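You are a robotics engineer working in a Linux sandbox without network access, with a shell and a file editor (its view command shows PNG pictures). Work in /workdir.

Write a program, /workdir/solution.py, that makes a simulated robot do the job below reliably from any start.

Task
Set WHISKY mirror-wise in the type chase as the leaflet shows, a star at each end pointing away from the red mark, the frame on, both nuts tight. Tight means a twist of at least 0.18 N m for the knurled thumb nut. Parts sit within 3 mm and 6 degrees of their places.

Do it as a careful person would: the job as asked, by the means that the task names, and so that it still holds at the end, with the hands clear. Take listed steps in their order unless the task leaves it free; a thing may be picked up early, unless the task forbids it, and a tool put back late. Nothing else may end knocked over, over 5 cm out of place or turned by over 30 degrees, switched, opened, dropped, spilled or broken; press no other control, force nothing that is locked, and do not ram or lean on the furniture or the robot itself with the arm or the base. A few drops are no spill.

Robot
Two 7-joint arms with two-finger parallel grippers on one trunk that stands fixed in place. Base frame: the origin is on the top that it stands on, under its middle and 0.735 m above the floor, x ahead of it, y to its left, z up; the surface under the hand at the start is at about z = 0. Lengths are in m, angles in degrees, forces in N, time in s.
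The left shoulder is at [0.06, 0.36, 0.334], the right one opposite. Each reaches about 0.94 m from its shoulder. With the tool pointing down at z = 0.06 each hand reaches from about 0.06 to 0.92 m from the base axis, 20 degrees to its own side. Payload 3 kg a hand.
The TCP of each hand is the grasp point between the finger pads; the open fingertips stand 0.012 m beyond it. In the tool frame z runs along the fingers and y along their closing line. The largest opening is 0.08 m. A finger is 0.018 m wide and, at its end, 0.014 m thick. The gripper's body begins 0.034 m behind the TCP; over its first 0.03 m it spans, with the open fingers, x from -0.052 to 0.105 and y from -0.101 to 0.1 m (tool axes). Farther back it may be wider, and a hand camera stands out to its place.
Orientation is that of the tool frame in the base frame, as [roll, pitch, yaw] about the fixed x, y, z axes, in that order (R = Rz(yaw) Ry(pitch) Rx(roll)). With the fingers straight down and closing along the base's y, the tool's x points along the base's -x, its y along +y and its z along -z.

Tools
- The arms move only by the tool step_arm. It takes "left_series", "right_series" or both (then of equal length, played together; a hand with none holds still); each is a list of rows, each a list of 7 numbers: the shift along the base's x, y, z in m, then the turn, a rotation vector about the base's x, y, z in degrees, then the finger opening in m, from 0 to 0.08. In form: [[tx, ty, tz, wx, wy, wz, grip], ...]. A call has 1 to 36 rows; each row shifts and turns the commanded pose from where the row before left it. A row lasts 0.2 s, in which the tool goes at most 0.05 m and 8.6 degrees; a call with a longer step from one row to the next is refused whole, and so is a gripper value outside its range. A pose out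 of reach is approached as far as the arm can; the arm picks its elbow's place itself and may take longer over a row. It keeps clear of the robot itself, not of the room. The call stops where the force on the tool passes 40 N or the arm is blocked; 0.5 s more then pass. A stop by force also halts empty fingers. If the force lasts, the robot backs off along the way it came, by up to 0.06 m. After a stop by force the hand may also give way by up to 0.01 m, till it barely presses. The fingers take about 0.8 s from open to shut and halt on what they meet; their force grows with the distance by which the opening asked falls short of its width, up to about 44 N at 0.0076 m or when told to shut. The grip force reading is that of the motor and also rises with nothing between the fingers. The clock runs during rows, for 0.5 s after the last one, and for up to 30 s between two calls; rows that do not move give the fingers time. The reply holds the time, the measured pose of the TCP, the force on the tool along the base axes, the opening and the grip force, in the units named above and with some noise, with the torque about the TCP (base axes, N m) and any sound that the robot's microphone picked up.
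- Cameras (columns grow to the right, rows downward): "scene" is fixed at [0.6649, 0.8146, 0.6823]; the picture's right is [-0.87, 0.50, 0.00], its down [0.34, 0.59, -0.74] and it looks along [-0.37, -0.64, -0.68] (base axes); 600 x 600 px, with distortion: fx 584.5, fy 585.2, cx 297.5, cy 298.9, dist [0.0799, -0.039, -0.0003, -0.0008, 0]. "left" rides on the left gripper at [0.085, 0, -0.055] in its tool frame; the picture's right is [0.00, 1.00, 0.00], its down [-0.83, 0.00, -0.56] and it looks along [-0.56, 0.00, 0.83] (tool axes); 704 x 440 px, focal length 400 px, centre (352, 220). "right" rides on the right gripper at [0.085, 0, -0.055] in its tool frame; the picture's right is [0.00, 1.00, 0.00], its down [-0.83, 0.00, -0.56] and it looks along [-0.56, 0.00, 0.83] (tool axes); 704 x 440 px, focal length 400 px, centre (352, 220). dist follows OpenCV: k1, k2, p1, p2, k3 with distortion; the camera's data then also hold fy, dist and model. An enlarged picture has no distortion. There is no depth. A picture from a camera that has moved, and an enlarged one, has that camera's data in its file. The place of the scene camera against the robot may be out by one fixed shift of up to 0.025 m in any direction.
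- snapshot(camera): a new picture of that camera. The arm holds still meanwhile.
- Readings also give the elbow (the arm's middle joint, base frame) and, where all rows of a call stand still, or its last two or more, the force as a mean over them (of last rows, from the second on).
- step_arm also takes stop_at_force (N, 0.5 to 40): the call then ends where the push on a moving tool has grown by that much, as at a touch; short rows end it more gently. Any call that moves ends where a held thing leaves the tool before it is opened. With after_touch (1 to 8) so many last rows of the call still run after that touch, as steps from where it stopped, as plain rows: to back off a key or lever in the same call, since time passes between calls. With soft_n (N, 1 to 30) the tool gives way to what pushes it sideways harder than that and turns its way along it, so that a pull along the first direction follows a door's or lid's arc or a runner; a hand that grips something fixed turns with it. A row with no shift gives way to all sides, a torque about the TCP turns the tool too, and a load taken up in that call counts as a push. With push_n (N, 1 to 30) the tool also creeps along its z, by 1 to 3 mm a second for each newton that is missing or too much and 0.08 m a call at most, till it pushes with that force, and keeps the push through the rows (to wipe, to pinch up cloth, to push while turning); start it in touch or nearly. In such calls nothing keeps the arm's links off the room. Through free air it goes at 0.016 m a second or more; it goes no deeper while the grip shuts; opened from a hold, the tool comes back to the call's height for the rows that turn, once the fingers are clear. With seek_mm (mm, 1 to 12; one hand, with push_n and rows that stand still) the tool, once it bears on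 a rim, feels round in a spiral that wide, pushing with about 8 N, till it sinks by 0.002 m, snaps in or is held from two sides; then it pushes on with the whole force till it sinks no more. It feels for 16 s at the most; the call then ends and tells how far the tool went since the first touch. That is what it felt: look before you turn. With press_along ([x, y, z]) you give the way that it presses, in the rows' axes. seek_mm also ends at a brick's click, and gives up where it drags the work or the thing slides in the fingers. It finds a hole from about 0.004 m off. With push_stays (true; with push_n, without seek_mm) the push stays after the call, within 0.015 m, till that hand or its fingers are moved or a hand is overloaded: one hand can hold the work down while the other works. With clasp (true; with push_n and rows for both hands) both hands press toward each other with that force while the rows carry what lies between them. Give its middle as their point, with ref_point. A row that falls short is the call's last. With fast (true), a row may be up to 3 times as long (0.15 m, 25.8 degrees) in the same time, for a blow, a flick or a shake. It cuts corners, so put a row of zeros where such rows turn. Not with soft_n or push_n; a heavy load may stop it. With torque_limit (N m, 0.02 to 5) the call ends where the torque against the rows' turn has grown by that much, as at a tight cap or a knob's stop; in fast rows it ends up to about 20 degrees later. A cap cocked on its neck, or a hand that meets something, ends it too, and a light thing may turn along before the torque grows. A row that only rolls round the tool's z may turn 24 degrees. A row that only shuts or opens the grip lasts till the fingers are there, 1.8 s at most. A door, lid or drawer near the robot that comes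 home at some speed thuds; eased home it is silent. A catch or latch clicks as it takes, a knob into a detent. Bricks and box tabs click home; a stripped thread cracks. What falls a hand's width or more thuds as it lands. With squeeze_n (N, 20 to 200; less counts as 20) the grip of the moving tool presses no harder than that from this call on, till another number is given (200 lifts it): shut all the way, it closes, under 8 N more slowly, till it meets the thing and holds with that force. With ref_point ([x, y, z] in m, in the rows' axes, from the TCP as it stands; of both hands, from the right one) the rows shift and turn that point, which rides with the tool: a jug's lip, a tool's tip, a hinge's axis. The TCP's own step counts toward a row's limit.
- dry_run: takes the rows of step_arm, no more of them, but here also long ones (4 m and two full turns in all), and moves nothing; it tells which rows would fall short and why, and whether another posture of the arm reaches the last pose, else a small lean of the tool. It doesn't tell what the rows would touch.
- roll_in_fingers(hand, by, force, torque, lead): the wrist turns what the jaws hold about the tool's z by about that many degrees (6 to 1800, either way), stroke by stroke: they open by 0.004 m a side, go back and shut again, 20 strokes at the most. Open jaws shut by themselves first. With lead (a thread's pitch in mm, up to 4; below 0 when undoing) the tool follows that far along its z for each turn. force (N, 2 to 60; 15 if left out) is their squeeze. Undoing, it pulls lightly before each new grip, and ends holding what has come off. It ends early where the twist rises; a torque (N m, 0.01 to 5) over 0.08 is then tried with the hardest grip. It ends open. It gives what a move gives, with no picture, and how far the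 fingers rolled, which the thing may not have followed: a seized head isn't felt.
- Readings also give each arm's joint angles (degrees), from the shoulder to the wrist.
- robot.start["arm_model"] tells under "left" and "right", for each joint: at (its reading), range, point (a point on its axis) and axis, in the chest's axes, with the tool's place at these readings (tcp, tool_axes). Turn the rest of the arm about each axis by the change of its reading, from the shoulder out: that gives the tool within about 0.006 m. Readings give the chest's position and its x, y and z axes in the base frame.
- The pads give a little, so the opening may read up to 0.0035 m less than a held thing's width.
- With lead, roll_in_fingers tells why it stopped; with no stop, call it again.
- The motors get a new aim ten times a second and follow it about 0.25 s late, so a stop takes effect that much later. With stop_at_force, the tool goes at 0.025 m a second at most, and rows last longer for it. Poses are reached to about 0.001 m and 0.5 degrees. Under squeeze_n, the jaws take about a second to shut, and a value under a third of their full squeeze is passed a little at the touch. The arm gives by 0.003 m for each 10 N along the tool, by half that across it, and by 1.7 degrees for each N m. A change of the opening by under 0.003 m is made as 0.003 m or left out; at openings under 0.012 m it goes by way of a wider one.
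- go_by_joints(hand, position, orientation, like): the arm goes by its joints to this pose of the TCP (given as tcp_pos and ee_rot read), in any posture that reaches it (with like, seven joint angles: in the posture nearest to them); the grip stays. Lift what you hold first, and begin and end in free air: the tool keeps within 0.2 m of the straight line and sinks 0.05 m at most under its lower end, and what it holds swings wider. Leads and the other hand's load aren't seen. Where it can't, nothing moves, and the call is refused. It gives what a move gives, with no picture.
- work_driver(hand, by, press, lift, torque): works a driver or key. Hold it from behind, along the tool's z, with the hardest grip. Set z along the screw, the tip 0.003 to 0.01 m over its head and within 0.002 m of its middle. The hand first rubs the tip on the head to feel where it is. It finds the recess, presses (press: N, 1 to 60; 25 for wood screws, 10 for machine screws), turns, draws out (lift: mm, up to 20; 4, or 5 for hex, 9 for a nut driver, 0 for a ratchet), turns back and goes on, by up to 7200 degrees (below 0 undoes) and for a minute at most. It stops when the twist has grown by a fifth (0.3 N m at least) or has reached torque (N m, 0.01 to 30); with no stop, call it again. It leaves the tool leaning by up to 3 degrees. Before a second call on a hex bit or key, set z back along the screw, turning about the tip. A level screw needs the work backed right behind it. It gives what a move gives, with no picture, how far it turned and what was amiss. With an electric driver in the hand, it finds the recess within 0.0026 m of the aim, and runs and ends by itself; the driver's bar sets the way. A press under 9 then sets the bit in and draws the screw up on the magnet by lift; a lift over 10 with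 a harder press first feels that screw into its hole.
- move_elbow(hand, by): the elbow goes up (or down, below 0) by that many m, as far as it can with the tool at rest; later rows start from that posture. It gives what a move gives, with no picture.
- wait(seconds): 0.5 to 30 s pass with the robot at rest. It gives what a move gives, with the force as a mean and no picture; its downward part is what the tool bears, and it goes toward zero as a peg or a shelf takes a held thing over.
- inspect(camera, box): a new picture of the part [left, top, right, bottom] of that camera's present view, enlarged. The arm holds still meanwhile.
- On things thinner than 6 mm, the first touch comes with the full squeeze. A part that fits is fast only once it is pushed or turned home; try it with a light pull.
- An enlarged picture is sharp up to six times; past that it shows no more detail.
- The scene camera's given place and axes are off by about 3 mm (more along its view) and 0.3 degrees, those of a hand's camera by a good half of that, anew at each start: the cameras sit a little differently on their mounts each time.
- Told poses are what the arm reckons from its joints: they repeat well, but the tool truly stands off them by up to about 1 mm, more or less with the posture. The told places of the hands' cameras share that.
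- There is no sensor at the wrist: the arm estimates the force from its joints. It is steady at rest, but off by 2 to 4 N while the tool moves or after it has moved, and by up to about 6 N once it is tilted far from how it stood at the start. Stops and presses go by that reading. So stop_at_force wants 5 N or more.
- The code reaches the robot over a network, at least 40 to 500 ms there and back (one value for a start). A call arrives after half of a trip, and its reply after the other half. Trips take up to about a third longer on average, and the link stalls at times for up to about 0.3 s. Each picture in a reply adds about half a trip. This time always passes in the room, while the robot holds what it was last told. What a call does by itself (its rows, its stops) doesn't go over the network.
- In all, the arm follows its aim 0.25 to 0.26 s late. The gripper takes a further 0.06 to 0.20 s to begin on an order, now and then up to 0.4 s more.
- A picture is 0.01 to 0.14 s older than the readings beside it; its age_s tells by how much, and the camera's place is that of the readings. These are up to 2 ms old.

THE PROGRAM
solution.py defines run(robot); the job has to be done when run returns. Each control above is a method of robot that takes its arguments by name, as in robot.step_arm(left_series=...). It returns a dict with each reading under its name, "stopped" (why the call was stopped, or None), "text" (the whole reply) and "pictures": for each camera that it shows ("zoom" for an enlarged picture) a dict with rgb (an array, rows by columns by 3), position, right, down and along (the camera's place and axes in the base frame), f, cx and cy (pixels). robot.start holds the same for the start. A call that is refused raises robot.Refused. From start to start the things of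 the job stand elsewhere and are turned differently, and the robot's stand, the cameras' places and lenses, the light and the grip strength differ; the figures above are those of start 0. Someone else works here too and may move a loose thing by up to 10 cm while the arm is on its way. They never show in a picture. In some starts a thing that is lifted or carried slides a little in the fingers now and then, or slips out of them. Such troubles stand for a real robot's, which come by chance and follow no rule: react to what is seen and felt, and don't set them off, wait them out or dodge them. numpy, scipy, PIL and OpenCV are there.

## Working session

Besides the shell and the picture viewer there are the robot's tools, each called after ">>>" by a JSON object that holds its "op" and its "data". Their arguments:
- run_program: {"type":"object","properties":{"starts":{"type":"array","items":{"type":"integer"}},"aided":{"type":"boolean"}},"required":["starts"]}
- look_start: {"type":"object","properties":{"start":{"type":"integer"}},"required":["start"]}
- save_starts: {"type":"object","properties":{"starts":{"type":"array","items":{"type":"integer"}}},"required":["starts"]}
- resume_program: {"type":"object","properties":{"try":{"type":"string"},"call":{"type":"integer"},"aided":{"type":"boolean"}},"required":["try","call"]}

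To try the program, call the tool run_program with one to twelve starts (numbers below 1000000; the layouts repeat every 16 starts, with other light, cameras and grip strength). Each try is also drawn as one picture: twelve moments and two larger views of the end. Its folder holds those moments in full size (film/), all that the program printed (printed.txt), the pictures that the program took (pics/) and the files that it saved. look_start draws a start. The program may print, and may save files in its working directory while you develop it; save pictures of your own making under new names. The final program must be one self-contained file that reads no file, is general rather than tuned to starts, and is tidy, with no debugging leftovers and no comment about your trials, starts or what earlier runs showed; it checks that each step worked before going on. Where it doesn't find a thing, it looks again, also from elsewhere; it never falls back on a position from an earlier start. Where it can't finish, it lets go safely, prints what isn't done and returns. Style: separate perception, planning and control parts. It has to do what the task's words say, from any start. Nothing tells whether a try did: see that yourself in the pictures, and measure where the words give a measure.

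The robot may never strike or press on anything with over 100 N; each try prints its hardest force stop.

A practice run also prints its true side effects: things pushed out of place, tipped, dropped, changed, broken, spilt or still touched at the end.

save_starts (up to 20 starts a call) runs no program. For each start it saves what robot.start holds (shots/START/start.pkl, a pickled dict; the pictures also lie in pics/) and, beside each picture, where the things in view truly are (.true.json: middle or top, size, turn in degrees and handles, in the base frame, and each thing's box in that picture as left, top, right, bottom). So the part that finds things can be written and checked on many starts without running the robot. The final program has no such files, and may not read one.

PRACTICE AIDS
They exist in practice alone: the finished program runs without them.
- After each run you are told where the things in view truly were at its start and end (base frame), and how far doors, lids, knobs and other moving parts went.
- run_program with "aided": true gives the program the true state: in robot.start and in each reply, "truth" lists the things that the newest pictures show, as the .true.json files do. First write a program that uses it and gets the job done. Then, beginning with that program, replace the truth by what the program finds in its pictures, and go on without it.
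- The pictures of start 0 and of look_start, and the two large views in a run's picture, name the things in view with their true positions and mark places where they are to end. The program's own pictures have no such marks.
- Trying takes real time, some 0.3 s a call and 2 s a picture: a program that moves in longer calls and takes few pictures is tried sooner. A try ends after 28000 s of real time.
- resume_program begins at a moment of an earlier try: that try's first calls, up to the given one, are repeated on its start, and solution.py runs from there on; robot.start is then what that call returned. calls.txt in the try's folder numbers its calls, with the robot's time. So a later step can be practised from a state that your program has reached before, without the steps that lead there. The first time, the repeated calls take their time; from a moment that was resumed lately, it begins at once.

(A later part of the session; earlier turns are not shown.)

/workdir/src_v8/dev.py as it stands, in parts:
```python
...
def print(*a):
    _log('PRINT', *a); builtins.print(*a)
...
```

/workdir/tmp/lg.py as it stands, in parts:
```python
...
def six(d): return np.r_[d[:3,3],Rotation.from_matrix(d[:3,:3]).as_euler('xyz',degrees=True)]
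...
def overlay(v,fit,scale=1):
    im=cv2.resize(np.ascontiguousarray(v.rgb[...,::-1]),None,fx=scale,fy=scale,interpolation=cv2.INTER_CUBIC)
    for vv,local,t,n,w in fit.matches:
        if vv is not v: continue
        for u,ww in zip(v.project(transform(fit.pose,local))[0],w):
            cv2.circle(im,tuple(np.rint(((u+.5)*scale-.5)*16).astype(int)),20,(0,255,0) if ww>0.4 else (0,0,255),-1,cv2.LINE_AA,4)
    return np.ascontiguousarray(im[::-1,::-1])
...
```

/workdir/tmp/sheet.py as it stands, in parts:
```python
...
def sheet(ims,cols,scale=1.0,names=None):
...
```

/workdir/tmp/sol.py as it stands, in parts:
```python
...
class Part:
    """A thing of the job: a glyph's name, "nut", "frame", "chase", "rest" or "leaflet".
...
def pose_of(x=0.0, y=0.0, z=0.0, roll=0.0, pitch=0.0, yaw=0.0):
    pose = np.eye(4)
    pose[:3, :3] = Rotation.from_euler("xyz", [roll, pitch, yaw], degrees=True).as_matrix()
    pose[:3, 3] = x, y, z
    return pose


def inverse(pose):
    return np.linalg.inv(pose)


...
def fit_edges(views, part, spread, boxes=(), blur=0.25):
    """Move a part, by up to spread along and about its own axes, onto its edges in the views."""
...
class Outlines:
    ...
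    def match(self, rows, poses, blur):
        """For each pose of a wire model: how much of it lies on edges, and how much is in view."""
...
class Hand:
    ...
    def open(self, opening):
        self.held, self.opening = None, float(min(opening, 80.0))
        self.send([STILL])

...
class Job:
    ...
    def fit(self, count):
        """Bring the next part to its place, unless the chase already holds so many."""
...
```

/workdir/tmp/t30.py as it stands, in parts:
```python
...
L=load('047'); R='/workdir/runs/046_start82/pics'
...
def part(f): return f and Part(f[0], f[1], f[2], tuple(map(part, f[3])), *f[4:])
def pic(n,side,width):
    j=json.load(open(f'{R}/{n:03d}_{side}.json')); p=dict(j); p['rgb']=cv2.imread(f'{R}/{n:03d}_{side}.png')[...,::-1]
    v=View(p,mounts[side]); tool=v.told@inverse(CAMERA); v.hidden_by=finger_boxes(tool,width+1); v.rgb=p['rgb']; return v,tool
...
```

View /workdir/tmp/o.png

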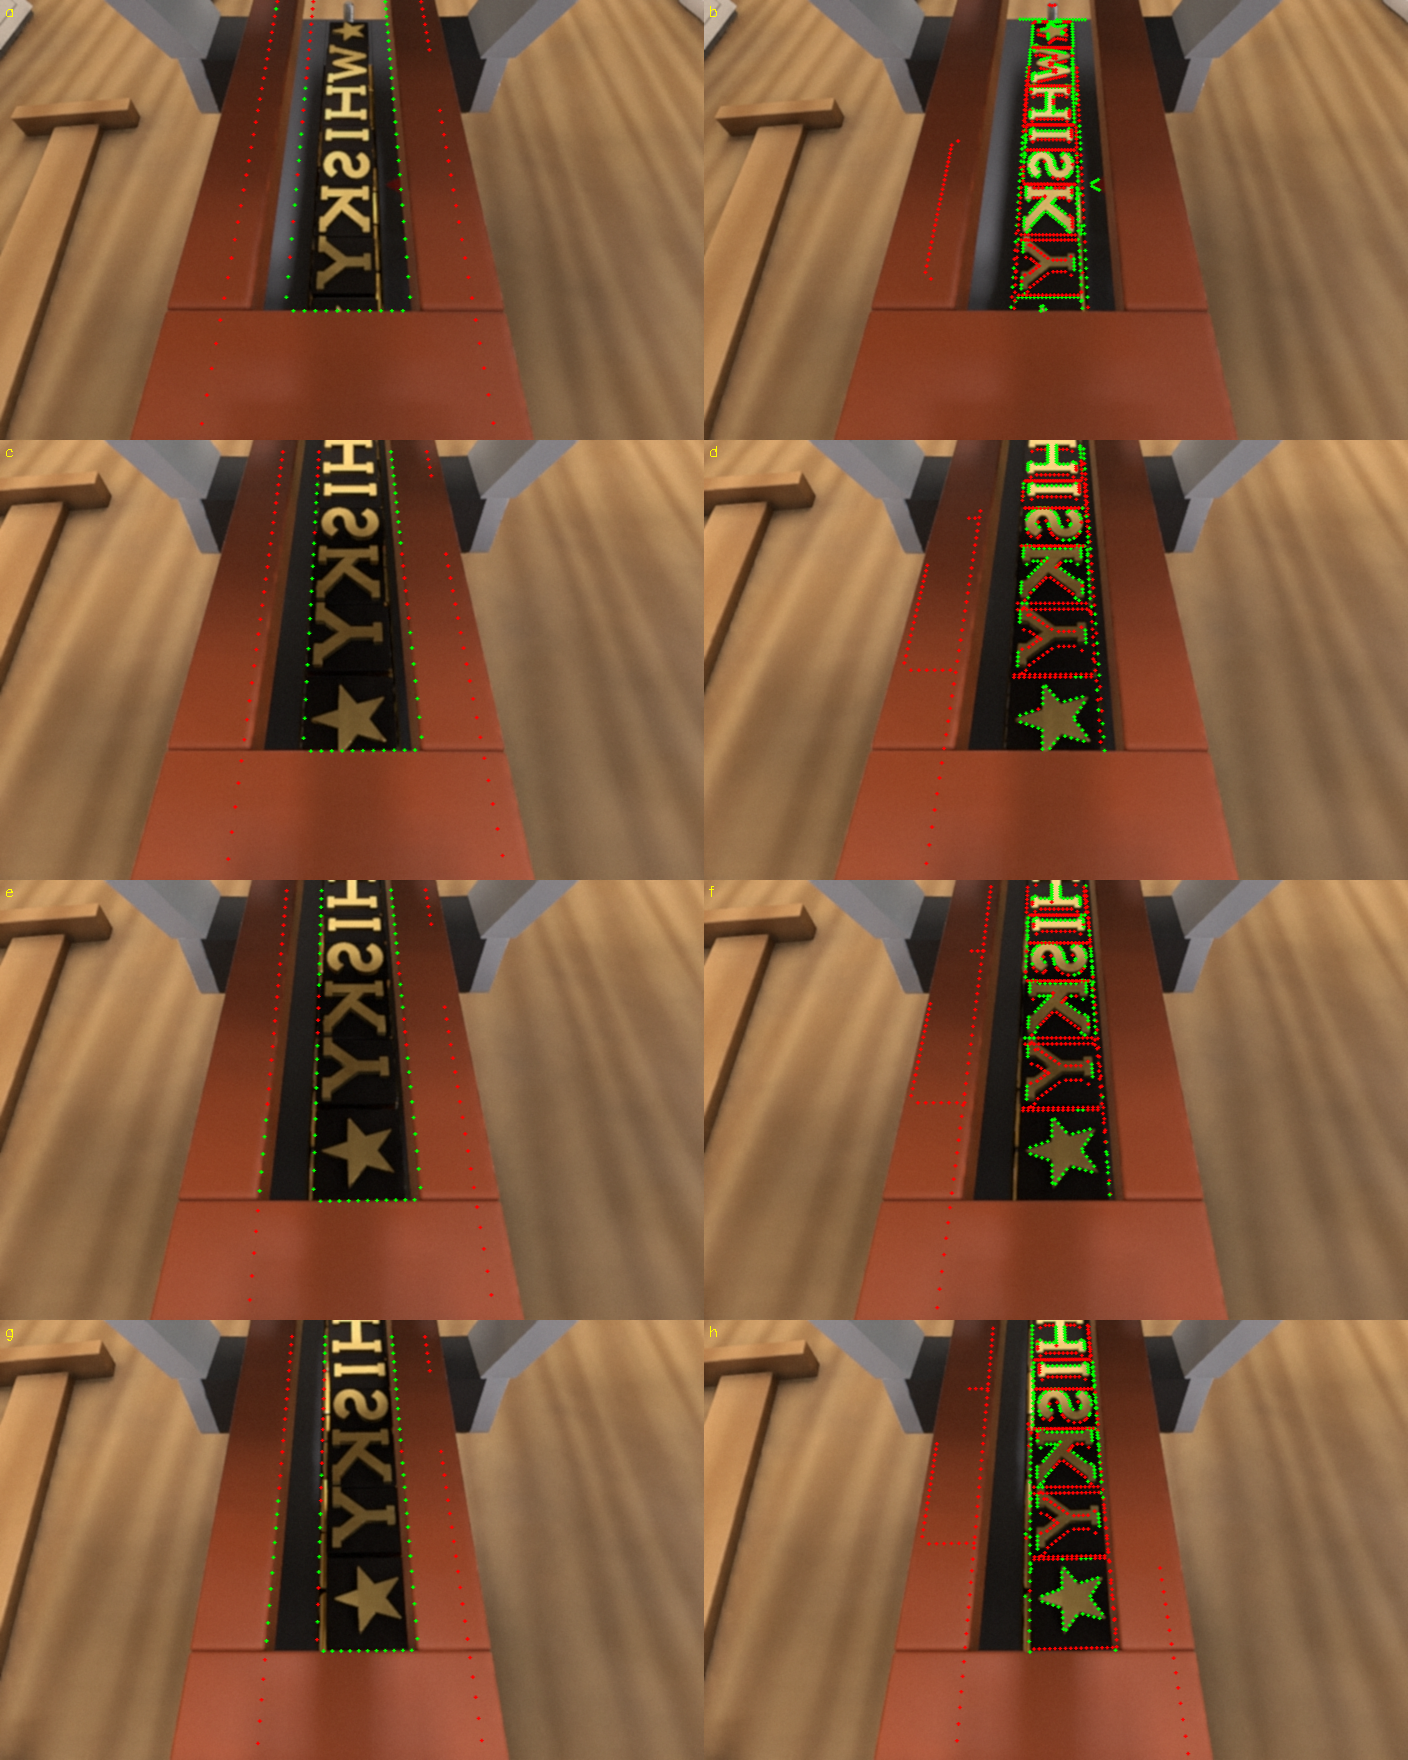

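```bash
cd /workdir
cat > tmp/t31.py <<'EOF'
import sys,re,glob,numpy as np,collections
np.set_printoptions(precision=2,suppress=True,linewidth=200)
D=collections.defaultdict(list)
for f in sorted(glob.glob('/workdir/runs/04[2347]*/log.txt')):
    for l in open(f):
        m=re.match(r'\s+fit(\d+) (\w+) (\S+) move \[(.*?)\] support \[(.*?)\](.*)',l)
        if m and m[3].startswith(('measure_load','measure_member<let_go','measure_upright')):
            k=m[2] if m[2] in('frame','nut') else 'type'
            D[(m[3].split('<')[0],k)].append((np.array(m[5].split(),float),np.array(m[4].split(),float),f.split('/')[-2],m[1],m[2],m[6]))
for k,v in sorted(D.items()):
    s=np.array([x[0] for x in v]); print(k,len(v),'sx',np.percentile(s[:,0],[0,2,10,50]),'sy',np.percentile(s[:,1],[0,2,10,50]))
    for x in sorted(v,key=lambda x:x[0][1])[:12 if k[1]=='frame' else 7]: print('      ',x[2],x[3],x[4],x[0],x[1],x[5])
EOF
python3 tmp/t31.py
```

```text
('measure_load', 'frame') 67 sx [0.   0.24 0.83 0.89] sy [0.62 0.63 0.68 0.74]
       044_start55 112 frame [0.88 0.62 0.67 0.17 0.71 0.64] [-0.13  0.3   0.25 -0.31  0.01 -0.04]  truth 0.6 -0.5 0.6 yaw -0.3 tilt 0
       043_start59 92 frame [0.86 0.63 0.71 0.16 0.76 0.67] [ 0.39  0.14  0.85 -0.05 -0.04 -0.05]  truth -0.4 -0.5 0.3 yaw -0.3 tilt 1
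       044_start50 87 frame [0.89 0.64 0.68 0.18 0.78 0.74] [ 0.22 -0.1  -0.11  0.16 -0.15  0.05]  truth 0.7 -0.8 0.3 yaw 0.2 tilt 0
       044_start52 89 frame [0.9  0.64 0.69 0.18 0.77 0.71] [ 0.28  0.04 -0.14 -0.47  0.04  0.13]  truth 1.0 0.2 -0.2 yaw 0.4 tilt 0
       043_start45 86 frame [0.89 0.65 0.69 0.19 0.76 0.73] [-0.34 -0.28  0.51  0.08 -0.12 -0.  ]  truth 0.7 0.1 1.0 yaw -0.1 tilt 1
       043_start43 126 frame [0.   0.67 0.73 0.37 0.71 0.71] [ 0.    1.18  0.91 -0.23  0.04 -0.1 ]  truth 0.1 -0.1 4.0 yaw -0.2 tilt 7
       042_start32 76 frame [0.89 0.68 0.71 0.19 0.77 0.73] [ 0.28  0.32 -0.14 -0.16  0.02  0.  ]  truth -0.9 -0.0 0.9 yaw 0.7 tilt 1
       044_start55 110 frame [0.8  0.68 0.71 0.19 0.71 0.64] [-1.13  0.33 -0.   -0.2   0.39  0.27]  truth 0.5 0.0 1.0 yaw -0.3 tilt 0
       047_start82 91 frame [0.88 0.68 0.72 0.2  0.79 0.72] [-0.22 -0.28  0.49 -0.22 -0.14  0.  ]  truth -0.3 0.1 1.0 yaw -0.2 tilt 0
       043_start36 95 frame [0.88 0.69 0.73 0.22 0.8  0.74] [ 0.33 -0.21 -0.46  0.3   0.49 -0.03]  truth -0.5 0.5 2.4 yaw -0.2 tilt 1
       044_start43 85 frame [0.9  0.69 0.71 0.19 0.77 0.73] [-0.5  -0.44  0.33 -0.19  0.1   0.07]  truth -0.2 0.2 0.7 yaw -0.2 tilt 0
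       044_start49 82 frame [0.9  0.69 0.71 0.21 0.8  0.76] [-0.06 -0.02  0.02  0.09 -0.01 -0.03]  truth 0.1 -0.2 0.5 yaw 0.3 tilt 0
('measure_load', 'nut') 196 sx [0.7  0.73 0.76 0.82] sy [0.62 0.65 0.71 0.8 ]
       043_start59 99 nut [0.76 0.62 0.8  0.4  0.51 0.  ] [-0.02 -0.24 -0.19 -0.   -0.02 -0.  ]  truth 0.5 -0.6 0.4 yaw -2.8 tilt 0
       047_start82 96 nut [0.75 0.62 0.79 0.4  0.51 0.  ] [-0.58  0.25  0.6   0.   -0.17 -0.  ]  truth 0.3 0.3 0.9 yaw 0.5 tilt 0
       043_start59 97 nut [0.74 0.64 0.78 0.41 0.48 0.  ] [-1.68  0.22 -0.06 -0.    0.28 -0.  ]  truth 0.2 -0.0 0.1 yaw -3.3 tilt 0
       047_start82 100 nut [0.72 0.64 0.77 0.41 0.47 0.  ] [-0.35  0.55  0.57 -0.   -0.07 -0.  ]  truth 0.3 -0.8 1.3 yaw 0.2 tilt 0
       047_start82 98 nut [0.76 0.65 0.8  0.41 0.51 0.  ] [-0.05 -0.49 -0.1   0.    0.02 -0.  ]  truth -0.0 -0.1 0.7 yaw -0.0 tilt 0
       047_start82 118 nut [0.77 0.66 0.79 0.44 0.54 0.  ] [-0.7   0.    1.02 -0.   -0.09  0.  ]  truth -0.0 0.5 0.1 yaw 1.1 tilt 0
       047_start82 120 nut [0.73 0.66 0.77 0.43 0.49 0.  ] [ 0.18 -0.02 -0.05 -0.   -0.1  -0.  ]  truth 0.2 -0.4 0.6 yaw 1.1 tilt 0
('measure_load', 'type') 585 sx [0.   0.27 0.55 0.73] sy [0.   0.01 0.61 0.73]
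       042_start34 23 H [0.24 0.   0.82 0.41 0.47 0.  ] [ 0.29 -0.22  2.77  1.74  0.    0.  ]  truth -0.4 -1.6 2.6 yaw 0.3 tilt 0
       042_start34 24 H [0.28 0.   0.85 0.43 0.52 0.  ] [0.32 2.57 2.84 1.67 0.   0.  ]  truth -0.4 -4.4 2.7 yaw 0.3 tilt 0
       042_start36 55 Y [0.3  0.   0.26 0.13 0.36 0.02] [-0.    0.28  0.17  1.6   0.    0.  ]  truth -0.1 2.2 0.8 yaw -0.1 tilt 0
       042_start36 56 Y [0.2  0.   0.72 0.31 0.31 0.  ] [-3.75 -2.78  2.62  2.   -0.    0.  ]  truth -3.9 -0.9 3.2 yaw -0.1 tilt 0
       043_start40 76 star [0.03 0.   0.29 0.08 0.09 0.  ] [ 1.4   0.15 -1.75  0.63 -0.    0.  ]  truth 1.6 3.0 -1.9 yaw -0.1 tilt 0
       043_start40 77 star [0.03 0.   0.29 0.08 0.09 0.  ] [ 2.07  0.78 -1.74  0.61  0.    0.  ]  truth 2.3 3.6 -1.9 yaw -0.1 tilt 0
       043_start41 61 Y [0.62 0.   0.7  0.43 0.55 0.02] [ 0.2   5.07  1.24 -0.06  0.    0.  ]  truth -0.1 7.5 1.1 yaw 0.8 tilt 0
('measure_member', 'frame') 31 sx [0.14 0.16 0.23 0.65] sy [0.49 0.54 0.72 0.77]
       044_start58 85 frame [0.47 0.49 0.41 0.28 0.44 0.48] [ 1.25  1.39  0.   -0.    0.    0.27]  truth -3.5 -0.6 -2.0 yaw -0.1 tilt 0
       044_start53 93 frame [0.24 0.58 0.53 0.35 0.64 0.59] [ 2.38 -0.48 -0.    0.    0.    0.05]  truth -3.5 0.6 -2.3 yaw 0.1 tilt 0
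       043_start59 95 frame [0.24 0.71 0.65 0.33 0.72 0.74] [ 4.04  0.27  0.   -0.   -0.   -0.11]  truth 4.0 0.2 -0.7 yaw 0.3 tilt 0
       042_start35 83 frame [0.68 0.72 0.77 0.49 0.8  0.79] [ 0.32 -0.06  0.   -0.   -0.   -0.14]  truth -0.4 -0.9 -0.9 yaw -0.4 tilt 0
       042_start37 105 frame [0.66 0.73 0.86 0.53 0.9  0.81] [ 0.25 -0.13  0.    0.   -0.   -0.06]  truth 0.6 0.8 -0.9 yaw 0.4 tilt 0
       043_start36 98 frame [0.32 0.73 0.82 0.52 0.85 0.76] [ 1.01 -0.46  0.    0.    0.    0.33]  truth -1.9 0.2 -0.4 yaw 0.2 tilt 0
       043_start47 89 frame [0.14 0.73 0.66 0.32 0.75 0.81] [ 3.49  0.15  0.   -0.    0.   -0.04]  truth -3.1 0.4 -0.7 yaw 0.2 tilt 0
       043_start46 103 frame [0.77 0.74 0.66 0.49 0.68 0.82] [-0.79  0.17  0.    0.   -0.    0.1 ]  truth -0.3 -0.1 -0.3 yaw 0.1 tilt 0
       044_start51 87 frame [0.18 0.74 0.63 0.36 0.66 0.77] [ 2.08 -0.04  0.    0.    0.   -0.02]  truth -2.9 -1.9 -0.5 yaw -0.4 tilt 0
       044_start55 115 frame [0.83 0.74 0.8  0.54 0.84 0.79] [-0.8  -0.51  0.    0.    0.   -0.21]  truth 0.2 0.0 -0.9 yaw 0.3 tilt 0
       043_start40 102 frame [0.23 0.75 0.69 0.33 0.75 0.79] [ 3.24  0.24  0.    0.    0.   -0.01]  truth 2.6 0.2 -0.6 yaw -0.4 tilt 0
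       044_start52 92 frame [0.85 0.76 0.64 0.38 0.74 0.8 ] [-0.52 -0.11  0.    0.   -0.   -0.17]  truth 0.9 -0.3 -0.3 yaw -0.0 tilt 0
('measure_member', 'type') 264 sx [0.21 0.26 0.33 0.43] sy [0.36 0.42 0.51 0.62]
       042_start36 63 Y [0.38 0.36 0.41 0.36 0.29 0.18] [-1.73  0.26 -0.   -0.   -0.   -0.79]  truth 0.8 0.3 1.4 yaw -1.0 tilt 0
       043_start44 62 Y [0.34 0.37 0.39 0.38 0.26 0.2 ] [-3.63  0.14  0.    0.   -0.    1.11]  truth 0.5 0.8 0.2 yaw 1.2 tilt 0
       043_start36 69 Y [0.53 0.41 0.56 0.4  0.47 0.23] [-1.21 -0.11  0.    0.    0.   -0.  ]  truth 0.5 0.6 0.1 yaw -0.1 tilt 0
       043_start43 27 W [0.45 0.41 0.49 0.39 0.38 0.23] [ 0.93 -0.11  0.   -0.    0.    0.9 ]  truth 1.3 -0.6 0.2 yaw 0.5 tilt 0
       043_start44 27 W [0.34 0.41 0.34 0.4  0.33 0.3 ] [-0.16 -0.57 -0.    0.   -0.    0.33]  truth -0.4 0.5 0.1 yaw 0.4 tilt 0
       044_start43 30 W [0.42 0.41 0.47 0.38 0.35 0.24] [-0.07 -0.24  0.   -0.    0.    1.4 ]  truth 1.1 0.0 0.3 yaw 2.0 tilt 0
       043_start59 49 I [0.34 0.43 0.38 0.43 0.26 0.09] [-0.54  0.29 -0.   -0.   -0.   -0.25]  truth 0.1 0.2 0.2 yaw -0.8 tilt 0
('measure_upright', 'frame') 34 sx [0.39 0.4  0.41 0.54] sy [0.54 0.54 0.55 0.61]
       042_start32 73 frame [0.82 0.54 0.78 0.49 0.82 0.67] [ 0.94 -0.89  0.    0.   -0.    0.07]  truth -1.6 -0.6 0.0 yaw 0.6 tilt 0
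       043_start47 83 frame [0.61 0.54 0.58 0.43 0.6  0.6 ] [ 1.38  0.74 -0.   -0.    0.   -0.11]  truth -2.5 -0.6 0.0 yaw 0.3 tilt 0
       044_start55 95 frame [0.42 0.54 0.61 0.43 0.63 0.53] [ 1.29  0.33 -0.   -0.   -0.   -0.17]  truth -1.1 0.4 -0.0 yaw -0.5 tilt 0
       044_start55 109 frame [0.43 0.55 0.54 0.39 0.49 0.53] [ 0.31  0.31  0.   -0.   -0.   -0.06]  truth -0.3 0.3 0.0 yaw 0.4 tilt 0
       044_start50 84 frame [0.41 0.56 0.55 0.43 0.53 0.55] [ 0.67 -0.87 -0.   -0.    0.   -0.02]  truth -1.7 0.3 -0.0 yaw 0.1 tilt 0
       042_start35 77 frame [0.48 0.59 0.61 0.45 0.67 0.66] [ 1.78 -2.21  0.   -0.   -0.   -0.01]  truth -1.6 0.1 -0.0 yaw 0.3 tilt 0
       043_start38 92 frame [0.69 0.59 0.6  0.42 0.57 0.61] [ 0.96  2.23  0.   -0.   -0.   -0.14]  truth -2.2 0.0 0.0 yaw -0.1 tilt 0
       043_start42 79 frame [0.55 0.59 0.65 0.5  0.67 0.59] [ 1.98  1.13 -0.    0.    0.   -0.04]  truth -1.0 -0.7 -0.0 yaw 0.5 tilt 0
       042_start34 78 frame [0.59 0.6  0.73 0.52 0.74 0.62] [-1.17  1.24 -0.   -0.    0.   -0.09]  truth -0.8 -0.6 0.0 yaw 0.0 tilt 0
       043_start40 96 frame [0.42 0.6  0.79 0.51 0.83 0.67] [-0.57 -1.47  0.    0.   -0.    0.06]  truth -0.8 -0.3 0.0 yaw 0.6 tilt 0
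       043_start43 97 frame [0.77 0.6  0.74 0.49 0.76 0.64] [-0.05 -0.24  0.    0.   -0.    0.13]  truth -0.2 0.1 0.0 yaw 0.6 tilt 0
       047_start82 88 frame [0.45 0.6  0.71 0.5  0.72 0.64] [ 0.44 -0.95  0.   -0.   -0.    0.03]  truth -0.4 0.5 0.0 yaw 0.2 tilt 0
('measure_upright', 'nut') 66 sx [0.22 0.45 0.55 0.72] sy [0.18 0.34 0.45 0.62]
       044_start56 112 nut [0.22 0.18 0.22 0.11 0.15 0.  ] [ 5.71 -5.04  0.   -0.   -0.   -0.  ]  truth 0.5 0.2 0.0 yaw -7.0 tilt 0
       043_start47 90 nut [0.63 0.33 0.59 0.24 0.48 0.  ] [-1.3  -1.59 -0.   -0.   -0.   -0.  ]  truth 1.0 -0.2 -0.0 yaw 3.0 tilt 0
       042_start36 89 nut [0.42 0.36 0.47 0.2  0.18 0.  ] [-1.26  0.49  0.   -0.    0.   -0.  ]  truth -0.7 -0.2 0.0 yaw -7.0 tilt 0
       043_start45 115 nut [0.54 0.38 0.56 0.21 0.33 0.  ] [-1.94 -1.02  0.   -0.   -0.    0.  ]  truth -1.0 0.3 0.0 yaw 2.0 tilt 0
       044_start55 138 nut [0.66 0.39 0.65 0.24 0.42 0.  ] [ 0.3  -0.04  0.   -0.    0.   -0.  ]  truth -1.1 0.3 0.0 yaw -4.0 tilt 0
       042_start36 104 nut [0.53 0.4  0.47 0.3  0.41 0.  ] [-0.19 -0.07  0.    0.    0.    0.  ]  truth 0.4 -0.2 0.0 yaw -6.0 tilt 0
       043_start59 96 nut [0.67 0.44 0.65 0.33 0.5  0.  ] [ 0.24  1.27 -0.   -0.    0.    0.  ]  truth -0.4 0.2 0.0 yaw -3.0 tilt 0
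('measure_upright', 'type') 312 sx [0.43 0.5  0.54 0.63] sy [0.37 0.56 0.64 0.74]
       042_start36 38 S [0.8  0.37 0.41 0.32 0.76 0.22] [ 0.44  0.17  0.   -0.    0.   -0.64]  truth -0.4 0.6 0.0 yaw 0.4 tilt 0
       043_start36 44 S [0.8  0.45 0.48 0.42 0.75 0.23] [ 0.19  0.8  -0.   -0.    0.   -0.69]  truth -0.7 0.5 -0.0 yaw 0.3 tilt 0
       042_start34 60 star [0.89 0.51 0.54 0.44 0.86 0.32] [-0.34 -0.13  0.    0.   -0.   -0.24]  truth -0.7 -1.5 0.0 yaw 0.8 tilt 0
       043_start41 60 Y [0.85 0.53 0.57 0.49 0.8  0.27] [ 0.14 -0.26  0.    0.    0.    3.01]  truth 1.1 2.4 0.0 yaw 0.0 tilt 0
       044_start52 44 S [0.84 0.54 0.56 0.52 0.79 0.25] [-0.42 -0.27 -0.    0.    0.   -0.55]  truth 1.0 0.7 -0.0 yaw 0.5 tilt 0
       043_start40 75 star [0.73 0.55 0.7  0.47 0.76 0.39] [ 0.45 -0.74 -0.    0.    0.   -2.08]  truth 0.3 2.4 -0.0 yaw -0.1 tilt 0
       043_start41 42 S [0.71 0.56 0.69 0.61 0.71 0.26] [-0.37  0.01 -0.    0.   -0.    0.64]  truth 0.2 0.2 -0.0 yaw -0.4 tilt 0
```

```bash
cd /workdir; cat >> tmp/t31.py <<'EOF'
print('-----')
v=D[('measure_load','type')]
for x in sorted(v,key=lambda x:min(x[0][:2])):
    if min(x[0][:2])<0.52: print('      ',x[2],x[3],x[4],x[0],x[1],x[5])
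EOF
python3 tmp/t31.py | sed -n '/-----/,$p' | cut -c7-170
```

```text
 042_start34 23 H [0.24 0.   0.82 0.41 0.47 0.  ] [ 0.29 -0.22  2.77  1.74  0.    0.  ]  truth -0.4 -1.6 2.6 yaw 0.3 tilt 0
 042_start34 24 H [0.28 0.   0.85 0.43 0.52 0.  ] [0.32 2.57 2.84 1.67 0.   0.  ]  truth -0.4 -4.4 2.7 yaw 0.3 tilt 0
 042_start36 55 Y [0.3  0.   0.26 0.13 0.36 0.02] [-0.    0.28  0.17  1.6   0.    0.  ]  truth -0.1 2.2 0.8 yaw -0.1 tilt 0
 042_start36 56 Y [0.2  0.   0.72 0.31 0.31 0.  ] [-3.75 -2.78  2.62  2.   -0.    0.  ]  truth -3.9 -0.9 3.2 yaw -0.1 tilt 0
 043_start36 61 Y [0.   0.01 0.81 0.06 0.   0.  ] [ 0.   -0.02  0.72 -0.09  0.   -0.  ]  truth -0.1 1.4 0.6 yaw 0.1 tilt 0
 043_start36 62 Y [0.   0.01 0.81 0.06 0.   0.  ] [ 0.   -0.02  0.72 -0.09  0.   -0.  ]  truth -0.1 1.4 0.6 yaw 0.1 tilt 0
 043_start40 76 star [0.03 0.   0.29 0.08 0.09 0.  ] [ 1.4   0.15 -1.75  0.63 -0.    0.  ]  truth 1.6 3.0 -1.9 yaw -0.1 tilt 0
 043_start40 77 star [0.03 0.   0.29 0.08 0.09 0.  ] [ 2.07  0.78 -1.74  0.61  0.    0.  ]  truth 2.3 3.6 -1.9 yaw -0.1 tilt 0
 043_start41 61 Y [0.62 0.   0.7  0.43 0.55 0.02] [ 0.2   5.07  1.24 -0.06  0.    0.  ]  truth -0.1 7.5 1.1 yaw 0.8 tilt 0
 044_start50 29 H [0.51 0.   0.57 0.38 0.42 0.01] [ 0.3   2.05  0.14 -0.53  0.    0.  ]  truth -0.8 -1.9 0.9 yaw 0.5 tilt 0
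 044_start50 30 H [0.51 0.   0.57 0.38 0.42 0.01] [ 0.31  3.68  0.12 -0.49  0.    0.  ]  truth -0.8 -3.6 0.9 yaw 0.5 tilt 0
 044_start55 66 Y [0.06 0.   0.31 0.13 0.1  0.01] [-1.51  0.62 -1.35  1.15 -0.   -0.  ]  truth -1.7 0.9 -1.6 yaw -0.4 tilt 0
 047_start82 31 H [0.08 0.   0.51 0.22 0.2  0.  ] [ 1.02 -0.32  1.26  0.24  0.   -0.  ]  truth -1.4 -0.4 1.3 yaw 0.1 tilt 0
 047_start82 32 H [0.06 0.   0.49 0.34 0.28 0.  ] [ 1.27 -1.22  1.25  0.31  0.   -0.  ]  truth -1.7 0.5 1.3 yaw 0.1 tilt 0
 042_start39 75 Y [0.2  0.01 0.61 0.35 0.19 0.01] [ 0.86 -7.5   1.37  0.7  -0.   -0.  ]  truth 1.5 -5.6 0.8 yaw 0.2 tilt 0
 042_start39 76 Y [0.2  0.01 0.55 0.33 0.17 0.01] [  1.05 -11.52   1.36   0.84  -0.    -0.  ]  truth 1.7 -9.6 0.8 yaw 0.2 tilt 0
 043_start41 62 Y [0.64 0.01 0.7  0.43 0.56 0.02] [0.3  7.95 1.21 0.09 0.   0.  ]  truth -0.1 10.4 1.1 yaw 0.8 tilt 0
 044_start52 61 Y [0.47 0.01 0.53 0.34 0.28 0.01] [ 1.77  1.49  1.65  1.21 -0.    0.  ]  truth 1.9 2.7 1.5 yaw -0.1 tilt 0
 044_start52 62 Y [0.48 0.01 0.53 0.34 0.29 0.01] [ 1.69  2.49  1.65  1.23 -0.    0.  ]  truth 1.8 3.7 1.5 yaw -0.1 tilt 0
 044_start57 57 Y [0.51 0.02 0.79 0.43 0.38 0.01] [-1.25 -3.84  0.22  0.12  0.    0.  ]  truth -1.7 -4.6 0.4 yaw 0.1 tilt 0
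 044_start57 58 Y [0.44 0.02 0.76 0.42 0.37 0.01] [-1.15 -4.82  0.23  0.15  0.    0.  ]  truth -1.6 -5.6 0.4 yaw 0.1 tilt 0
 044_start55 67 Y [0.03 0.18 0.68 0.16 0.01 0.  ] [ -4.15   9.44   0.41 -10.37   0.    -0.  ]  truth -4.3 9.7 0.1 yaw -0.4 tilt 0
 042_start37 19 K [0.35 0.63 0.54 0.62 0.33 0.21] [-0.4   1.24 -0.41  2.31 -0.    0.  ]  truth 0.6 -2.0 -0.0 yaw 179.5 tilt 0
 044_start43 27 W [0.35 0.53 0.57 0.58 0.62 0.36] [ 0.58 -0.14  0.16 -0.   -0.3   0.  ]  truth 1.1 0.7 1.3 yaw 0.4 tilt 0
 043_start44 45 S [0.36 0.58 0.6  0.59 0.59 0.15] [ 0.43  0.53  0.09 -0.    0.06 -0.  ]  truth -0.1 0.5 1.2 yaw 0.1 tilt 0
 044_start60 49 S [0.37 0.66 0.6  0.68 0.61 0.17] [-0.86 -0.02 -0.03 -0.    0.22 -0.  ]  truth 0.4 -0.4 0.1 yaw -0.1 tilt 0
 043_start46 70 Y [0.81 0.39 0.89 0.28 0.57 0.26] [ 0.65 -4.98  0.03 -2.95 -0.   -0.  ]  truth -1.0 -18.3 13.6 yaw 179.5 tilt 97
 042_start37 42 I [0.4  0.42 0.52 0.25 0.28 0.08] [-2.3  -0.07  0.63 -0.   -3.42 -0.  ]  truth 14.9 6.1 24.2 yaw 16.2 tilt 115
 043_start43 38 I [0.41 0.77 0.52 0.75 0.65 0.18] [ 0.02  0.43  0.07  0.    0.15 -0.  ]  truth 0.0 -0.4 1.0 yaw 0.5 tilt 0
 042_start38 36 I [0.42 0.71 0.53 0.67 0.66 0.18] [ 0.58 -0.24  0.3  -0.   -0.02  0.  ]  truth -0.5 0.6 1.2 yaw -0.1 tilt 1
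 043_start41 38 I [0.42 0.72 0.53 0.7  0.67 0.18] [ 0.25 -0.28  0.27  0.    0.44  0.  ]  truth -1.3 -0.0 1.1 yaw -0.3 tilt 0
 043_start54 38 I [0.42 0.77 0.52 0.76 0.66 0.19] [-0.49 -0.06 -0.26 -0.    0.48 -0.  ]  truth -0.1 0.0 0.9 yaw -0.0 tilt 1
 044_start55 47 I [0.42 0.75 0.54 0.72 0.67 0.18] [-0.6   0.09 -0.27 -0.    0.69 -0.  ]  truth -1.7 0.9 0.6 yaw -0.3 tilt 0
 044_start57 38 I [0.42 0.7  0.52 0.67 0.67 0.18] [-0.12  0.01  0.23  0.    1.02  0.  ]  truth -1.1 1.3 0.4 yaw 0.0 tilt 1
 044_start48 41 I [0.43 0.72 0.54 0.7  0.68 0.17] [-1.46 -0.44 -0.63 -0.    0.91 -0.  ]  truth 1.0 -0.5 0.5 yaw 0.1 tilt 0
 043_start38 38 I [0.44 0.66 0.55 0.65 0.68 0.16] [ 0.44 -0.3   0.54  0.    0.11  0.  ]  truth -0.1 0.2 1.3 yaw 0.1 tilt 0
 044_start49 59 Y [0.45 0.65 0.64 0.72 0.61 0.26] [ 0.52 -0.    0.22 -0.    0.02 -0.  ]  truth 2.2 -1.0 0.1 yaw -0.3 tilt 1
 042_start36 23 H [0.46 0.63 0.83 0.64 0.42 0.1 ] [-0.8   0.27  3.32  2.   -0.    0.  ]  truth 0.6 -0.5 2.5 yaw -0.1 tilt 0
 043_start36 29 H [0.46 0.63 0.81 0.64 0.43 0.11] [ 0.82 -2.16  0.73 -2.67 -0.   -0.  ]  truth 0.4 -2.3 0.6 yaw 0.5 tilt 0
 043_start38 40 I [0.48 0.59 0.56 0.61 0.65 0.18] [ 1.74  0.1   0.2  -0.   -1.42 -0.  ]  truth -2.2 0.0 1.4 yaw 0.1 tilt 1
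 043_start41 31 H [0.48 0.84 0.55 0.86 0.66 0.45] [ 0.72 -0.2   0.21  0.   -0.36  0.  ]  truth -0.7 -0.0 0.3 yaw 0.2 tilt 0
 044_start48 48 S [0.48 0.62 0.63 0.64 0.64 0.18] [-3.77 -0.15 -1.02 -0.    1.45 -0.  ]  truth -4.0 1.7 -0.3 yaw 0.5 tilt 0
 042_start36 34 I [0.76 0.49 0.83 0.39 0.58 0.15] [-0.27  0.31  0.55  0.   -1.06 -0.  ]  truth 0.8 0.8 2.5 yaw 0.3 tilt 0
 044_start52 29 H [0.52 0.49 0.56 0.51 0.52 0.18] [ 0.24  0.28  0.24  0.21 -0.   -0.  ]  truth -0.4 -2.3 -0.1 yaw -0.4 tilt 0
 043_start40 47 I [0.76 0.5  0.74 0.54 0.6  0.15] [ 0.22 -0.03  0.15  0.   -0.19 -0.  ]  truth -1.6 -1.1 1.7 yaw -0.2 tilt 1
 043_start44 59 Y [0.76 0.5  0.79 0.5  0.72 0.26] [ 4.12  0.21  1.86  0.   -1.57 -0.  ]  truth 4.5 0.8 3.1 yaw -0.1 tilt 0
 042_start32 32 I [0.51 0.73 0.57 0.74 0.66 0.22] [ 0.9   0.1   0.27 -0.   -0.4  -0.  ]  truth -0.1 -0.2 0.8 yaw -0.2 tilt 1
 044_start52 45 S [0.51 0.6  0.71 0.56 0.47 0.07] [ 0.74 -0.83  0.44  0.44  0.   -0.  ]  truth 1.5 0.6 0.4 yaw 0.1 tilt 0
 044_start53 70 star [0.64 0.51 0.62 0.55 0.6  0.13] [-0.7   0.11 -0.03  0.37 -0.   -0.  ]  truth -0.7 0.6 0.5 yaw -0.2 tilt 0
 044_start56 38 I [0.51 0.72 0.56 0.74 0.64 0.22] [ 1.5   0.57  1.05 -0.   -0.95 -0.  ]  truth -1.4 -0.1 1.4 yaw -0.3 tilt 1
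```

```bash
cd /workdir; cat > tmp/t32.py <<'EOF'
import sys,json,time; sys.path.insert(0,'/workdir/tmp')
from t30 import *
held0=part(L['states'][322]['hands']['left']['held']).pose; sp=np.array((4,1.5,2,.5,3,1)); ims=[]
for n in (318,320,332,344):
    v,tool=pic(n,'left',43.8)
    for step,sc in ((5,2.5),(5,1.5),(3,1.5),(3,1)):
        t=time.time()
        fs=[fit_edges([v],Part('frame',tool@pose_of(z=9)@pose_of(pitch=p)@pose_of(z=-9)@held0),sc*sp) for p in range(-30,31,step)]
        f=max(fs,key=lambda f:f.support[:2].sum()); f2=fit_edges([v],Part('frame',f.pose),sp)
        print(n,step,sc,np.array([g.support[1] for g in fs]),'\n     ',six(inverse(f.pose)@tool),f.support[:2],six(inverse(f2.pose)@tool),f2.support[:2],round(time.time()-t,1))
    ims.append(overlay(v,f2))
cv2.imwrite('/workdir/tmp/o.png',sheet(ims,2,1.0,list('abcdefgh')))
EOF
python3 tmp/t32.py
```

```text
318 5 2.5 [0.2  0.21 0.23 0.27 0.32 0.31 0.31 0.34 0.25 0.31 0.22 0.22 0.26] 
      [ -28.66    3.83   23.13 -179.9     4.94  179.7 ] [0.8  0.25] [ -31.3     3.5    27.43 -179.34    0.28 -179.79] [0.61 0.42] 0.6
318 5 1.5 [0.19 0.18 0.16 0.29 0.29 0.32 0.31 0.29 0.29 0.28 0.16 0.18 0.21] 
      [ -27.1     1.28   14.57 -179.76   -3.03  179.69] [0.84 0.31] [ -26.95    1.3    14.49 -179.63   -2.58  179.78] [0.84 0.31] 0.5
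318 3 1.5 [0.19 0.2  0.18 0.16 0.16 0.29 0.29 0.32 0.33 0.31 0.31 0.33 0.28 0.28 0.29 0.28 0.32 0.25 0.21 0.14 0.21] 
      [ -27.56   -2.96   17.8   179.98   -0.04 -179.69] [0.83 0.33] [-28.57  -3.72  20.99 179.98   1.37 179.96] [0.86 0.39] 0.8
318 3 1 [0.18 0.18 0.16 0.18 0.18 0.28 0.29 0.32 0.31 0.33 0.31 0.31 0.31 0.28 0.19 0.27 0.17 0.17 0.15 0.18 0.19] 
      [ -26.6     1.3    14.69 -179.88   -0.95 -179.95] [0.84 0.33] [ -26.74    1.31   14.75 -179.77   -1.39  179.96] [0.84 0.32] 0.8
320 5 2.5 [0.21 0.22 0.23 0.25 0.12 0.28 0.34 0.35 0.38 0.32 0.21 0.15 0.11] 
      [ -19.25    2.1    16.92  178.78   16.42 -178.36] [0.8  0.21] [ -19.61    1.29   17.26  178.5    16.26 -177.88] [0.76 0.37] 0.5
320 5 1.5 [0.16 0.19 0.18 0.25 0.3  0.36 0.36 0.34 0.34 0.34 0.19 0.15 0.19] 
      [ -24.81   -1.31   11.34  179.89    0.7  -179.88] [0.87 0.36] [ -24.81   -1.31   11.31  179.87    0.71 -179.88] [0.87 0.36] 0.6
320 3 1.5 [0.16 0.18 0.19 0.19 0.17 0.25 0.27 0.31 0.36 0.35 0.36 0.36 0.32 0.34 0.34 0.34 0.34 0.2  0.21 0.27 0.19] 
      [ -24.81   -1.31   11.34  179.89    0.7  -179.88] [0.87 0.36] [ -24.81   -1.31   11.31  179.87    0.71 -179.88] [0.87 0.36] 0.8
320 3 1 [0.14 0.14 0.16 0.16 0.17 0.19 0.27 0.27 0.32 0.35 0.35 0.35 0.35 0.21 0.3  0.17 0.21 0.2  0.18 0.23 0.24] 
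      [ -25.23   -1.32   11.45  179.95   -0.32 -179.62] [0.86 0.35] [ -24.82   -1.28   11.23  179.9     0.55 -179.83] [0.88 0.35] 0.9
332 5 2.5 [0.27 0.29 0.28 0.32 0.24 0.25 0.38 0.35 0.35 0.33 0.23 0.18 0.26] 
      [ -20.62   -0.56    8.75 -178.33    3.96  178.71] [0.85 0.35] [ -19.98   -0.39    7.78 -178.18    4.33  178.66] [0.84 0.33] 0.5
332 5 1.5 [0.2  0.23 0.21 0.29 0.3  0.33 0.35 0.38 0.32 0.35 0.22 0.16 0.23] 
      [ -23.19   -0.89    9.9  -179.86   -0.95  179.6 ] [0.88 0.33] [ -22.42   -0.09    6.06 -179.83   -2.28  179.89] [0.89 0.44] 0.5
332 3 1.5 [0.2  0.21 0.21 0.22 0.22 0.29 0.29 0.31 0.32 0.33 0.35 0.37 0.38 0.34 0.32 0.35 0.33 0.22 0.22 0.21 0.23] 
      [ -24.74   -1.47   12.59  179.98   -3.22 -179.92] [0.88 0.32] [ -23.14   -1.21   11.39 -179.88    0.68  179.25] [0.86 0.33] 0.8
332 3 1 [0.19 0.19 0.19 0.2  0.21 0.19 0.29 0.31 0.32 0.33 0.34 0.35 0.35 0.29 0.21 0.22 0.24 0.17 0.18 0.2  0.19] 
      [-24.63  -1.53  12.83 179.97  -2.51 179.93] [0.88 0.34] [ -23.12   -1.22   11.46 -179.92    0.8   179.24] [0.86 0.33] 0.8
344 5 2.5 [0.25 0.22 0.19 0.33 0.34 0.36 0.37 0.3  0.24 0.2  0.22 0.3  0.32] 
      [ -18.33   -0.37    8.11 -177.36    4.99  177.97] [0.81 0.37] [ -20.47   -0.5     9.03 -177.24    1.09  178.49] [0.85 0.38] 0.5
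344 5 1.5 [0.2  0.21 0.27 0.31 0.36 0.37 0.38 0.27 0.33 0.34 0.22 0.16 0.2 ] 
      [ -21.91   -0.75    9.66 -179.77   -2.37  179.08] [0.86 0.37] [ -20.66   -0.68    9.38 -179.59    0.9   178.49] [0.78 0.38] 0.5
344 3 1.5 [0.2  0.21 0.22 0.28 0.28 0.31 0.32 0.35 0.37 0.37 0.38 0.36 0.36 0.33 0.33 0.34 0.22 0.19 0.2  0.22 0.2 ] 
      [ -21.92   -0.76    9.72 -179.8    -2.33  179.07] [0.85 0.37] [ -20.62   -0.67    9.3  -179.63    0.92  178.48] [0.78 0.38] 0.8
344 3 1 [0.17 0.11 0.11 0.29 0.28 0.29 0.32 0.31 0.36 0.37 0.36 0.31 0.3  0.21 0.21 0.22 0.23 0.19 0.18 0.23 0.2 ] 
      [ -21.98   -0.78    9.79 -179.88   -2.5   179.11] [0.85 0.37] [ -20.65   -0.66    9.26 -179.7     0.82  178.5 ] [0.78 0.38] 0.9
```

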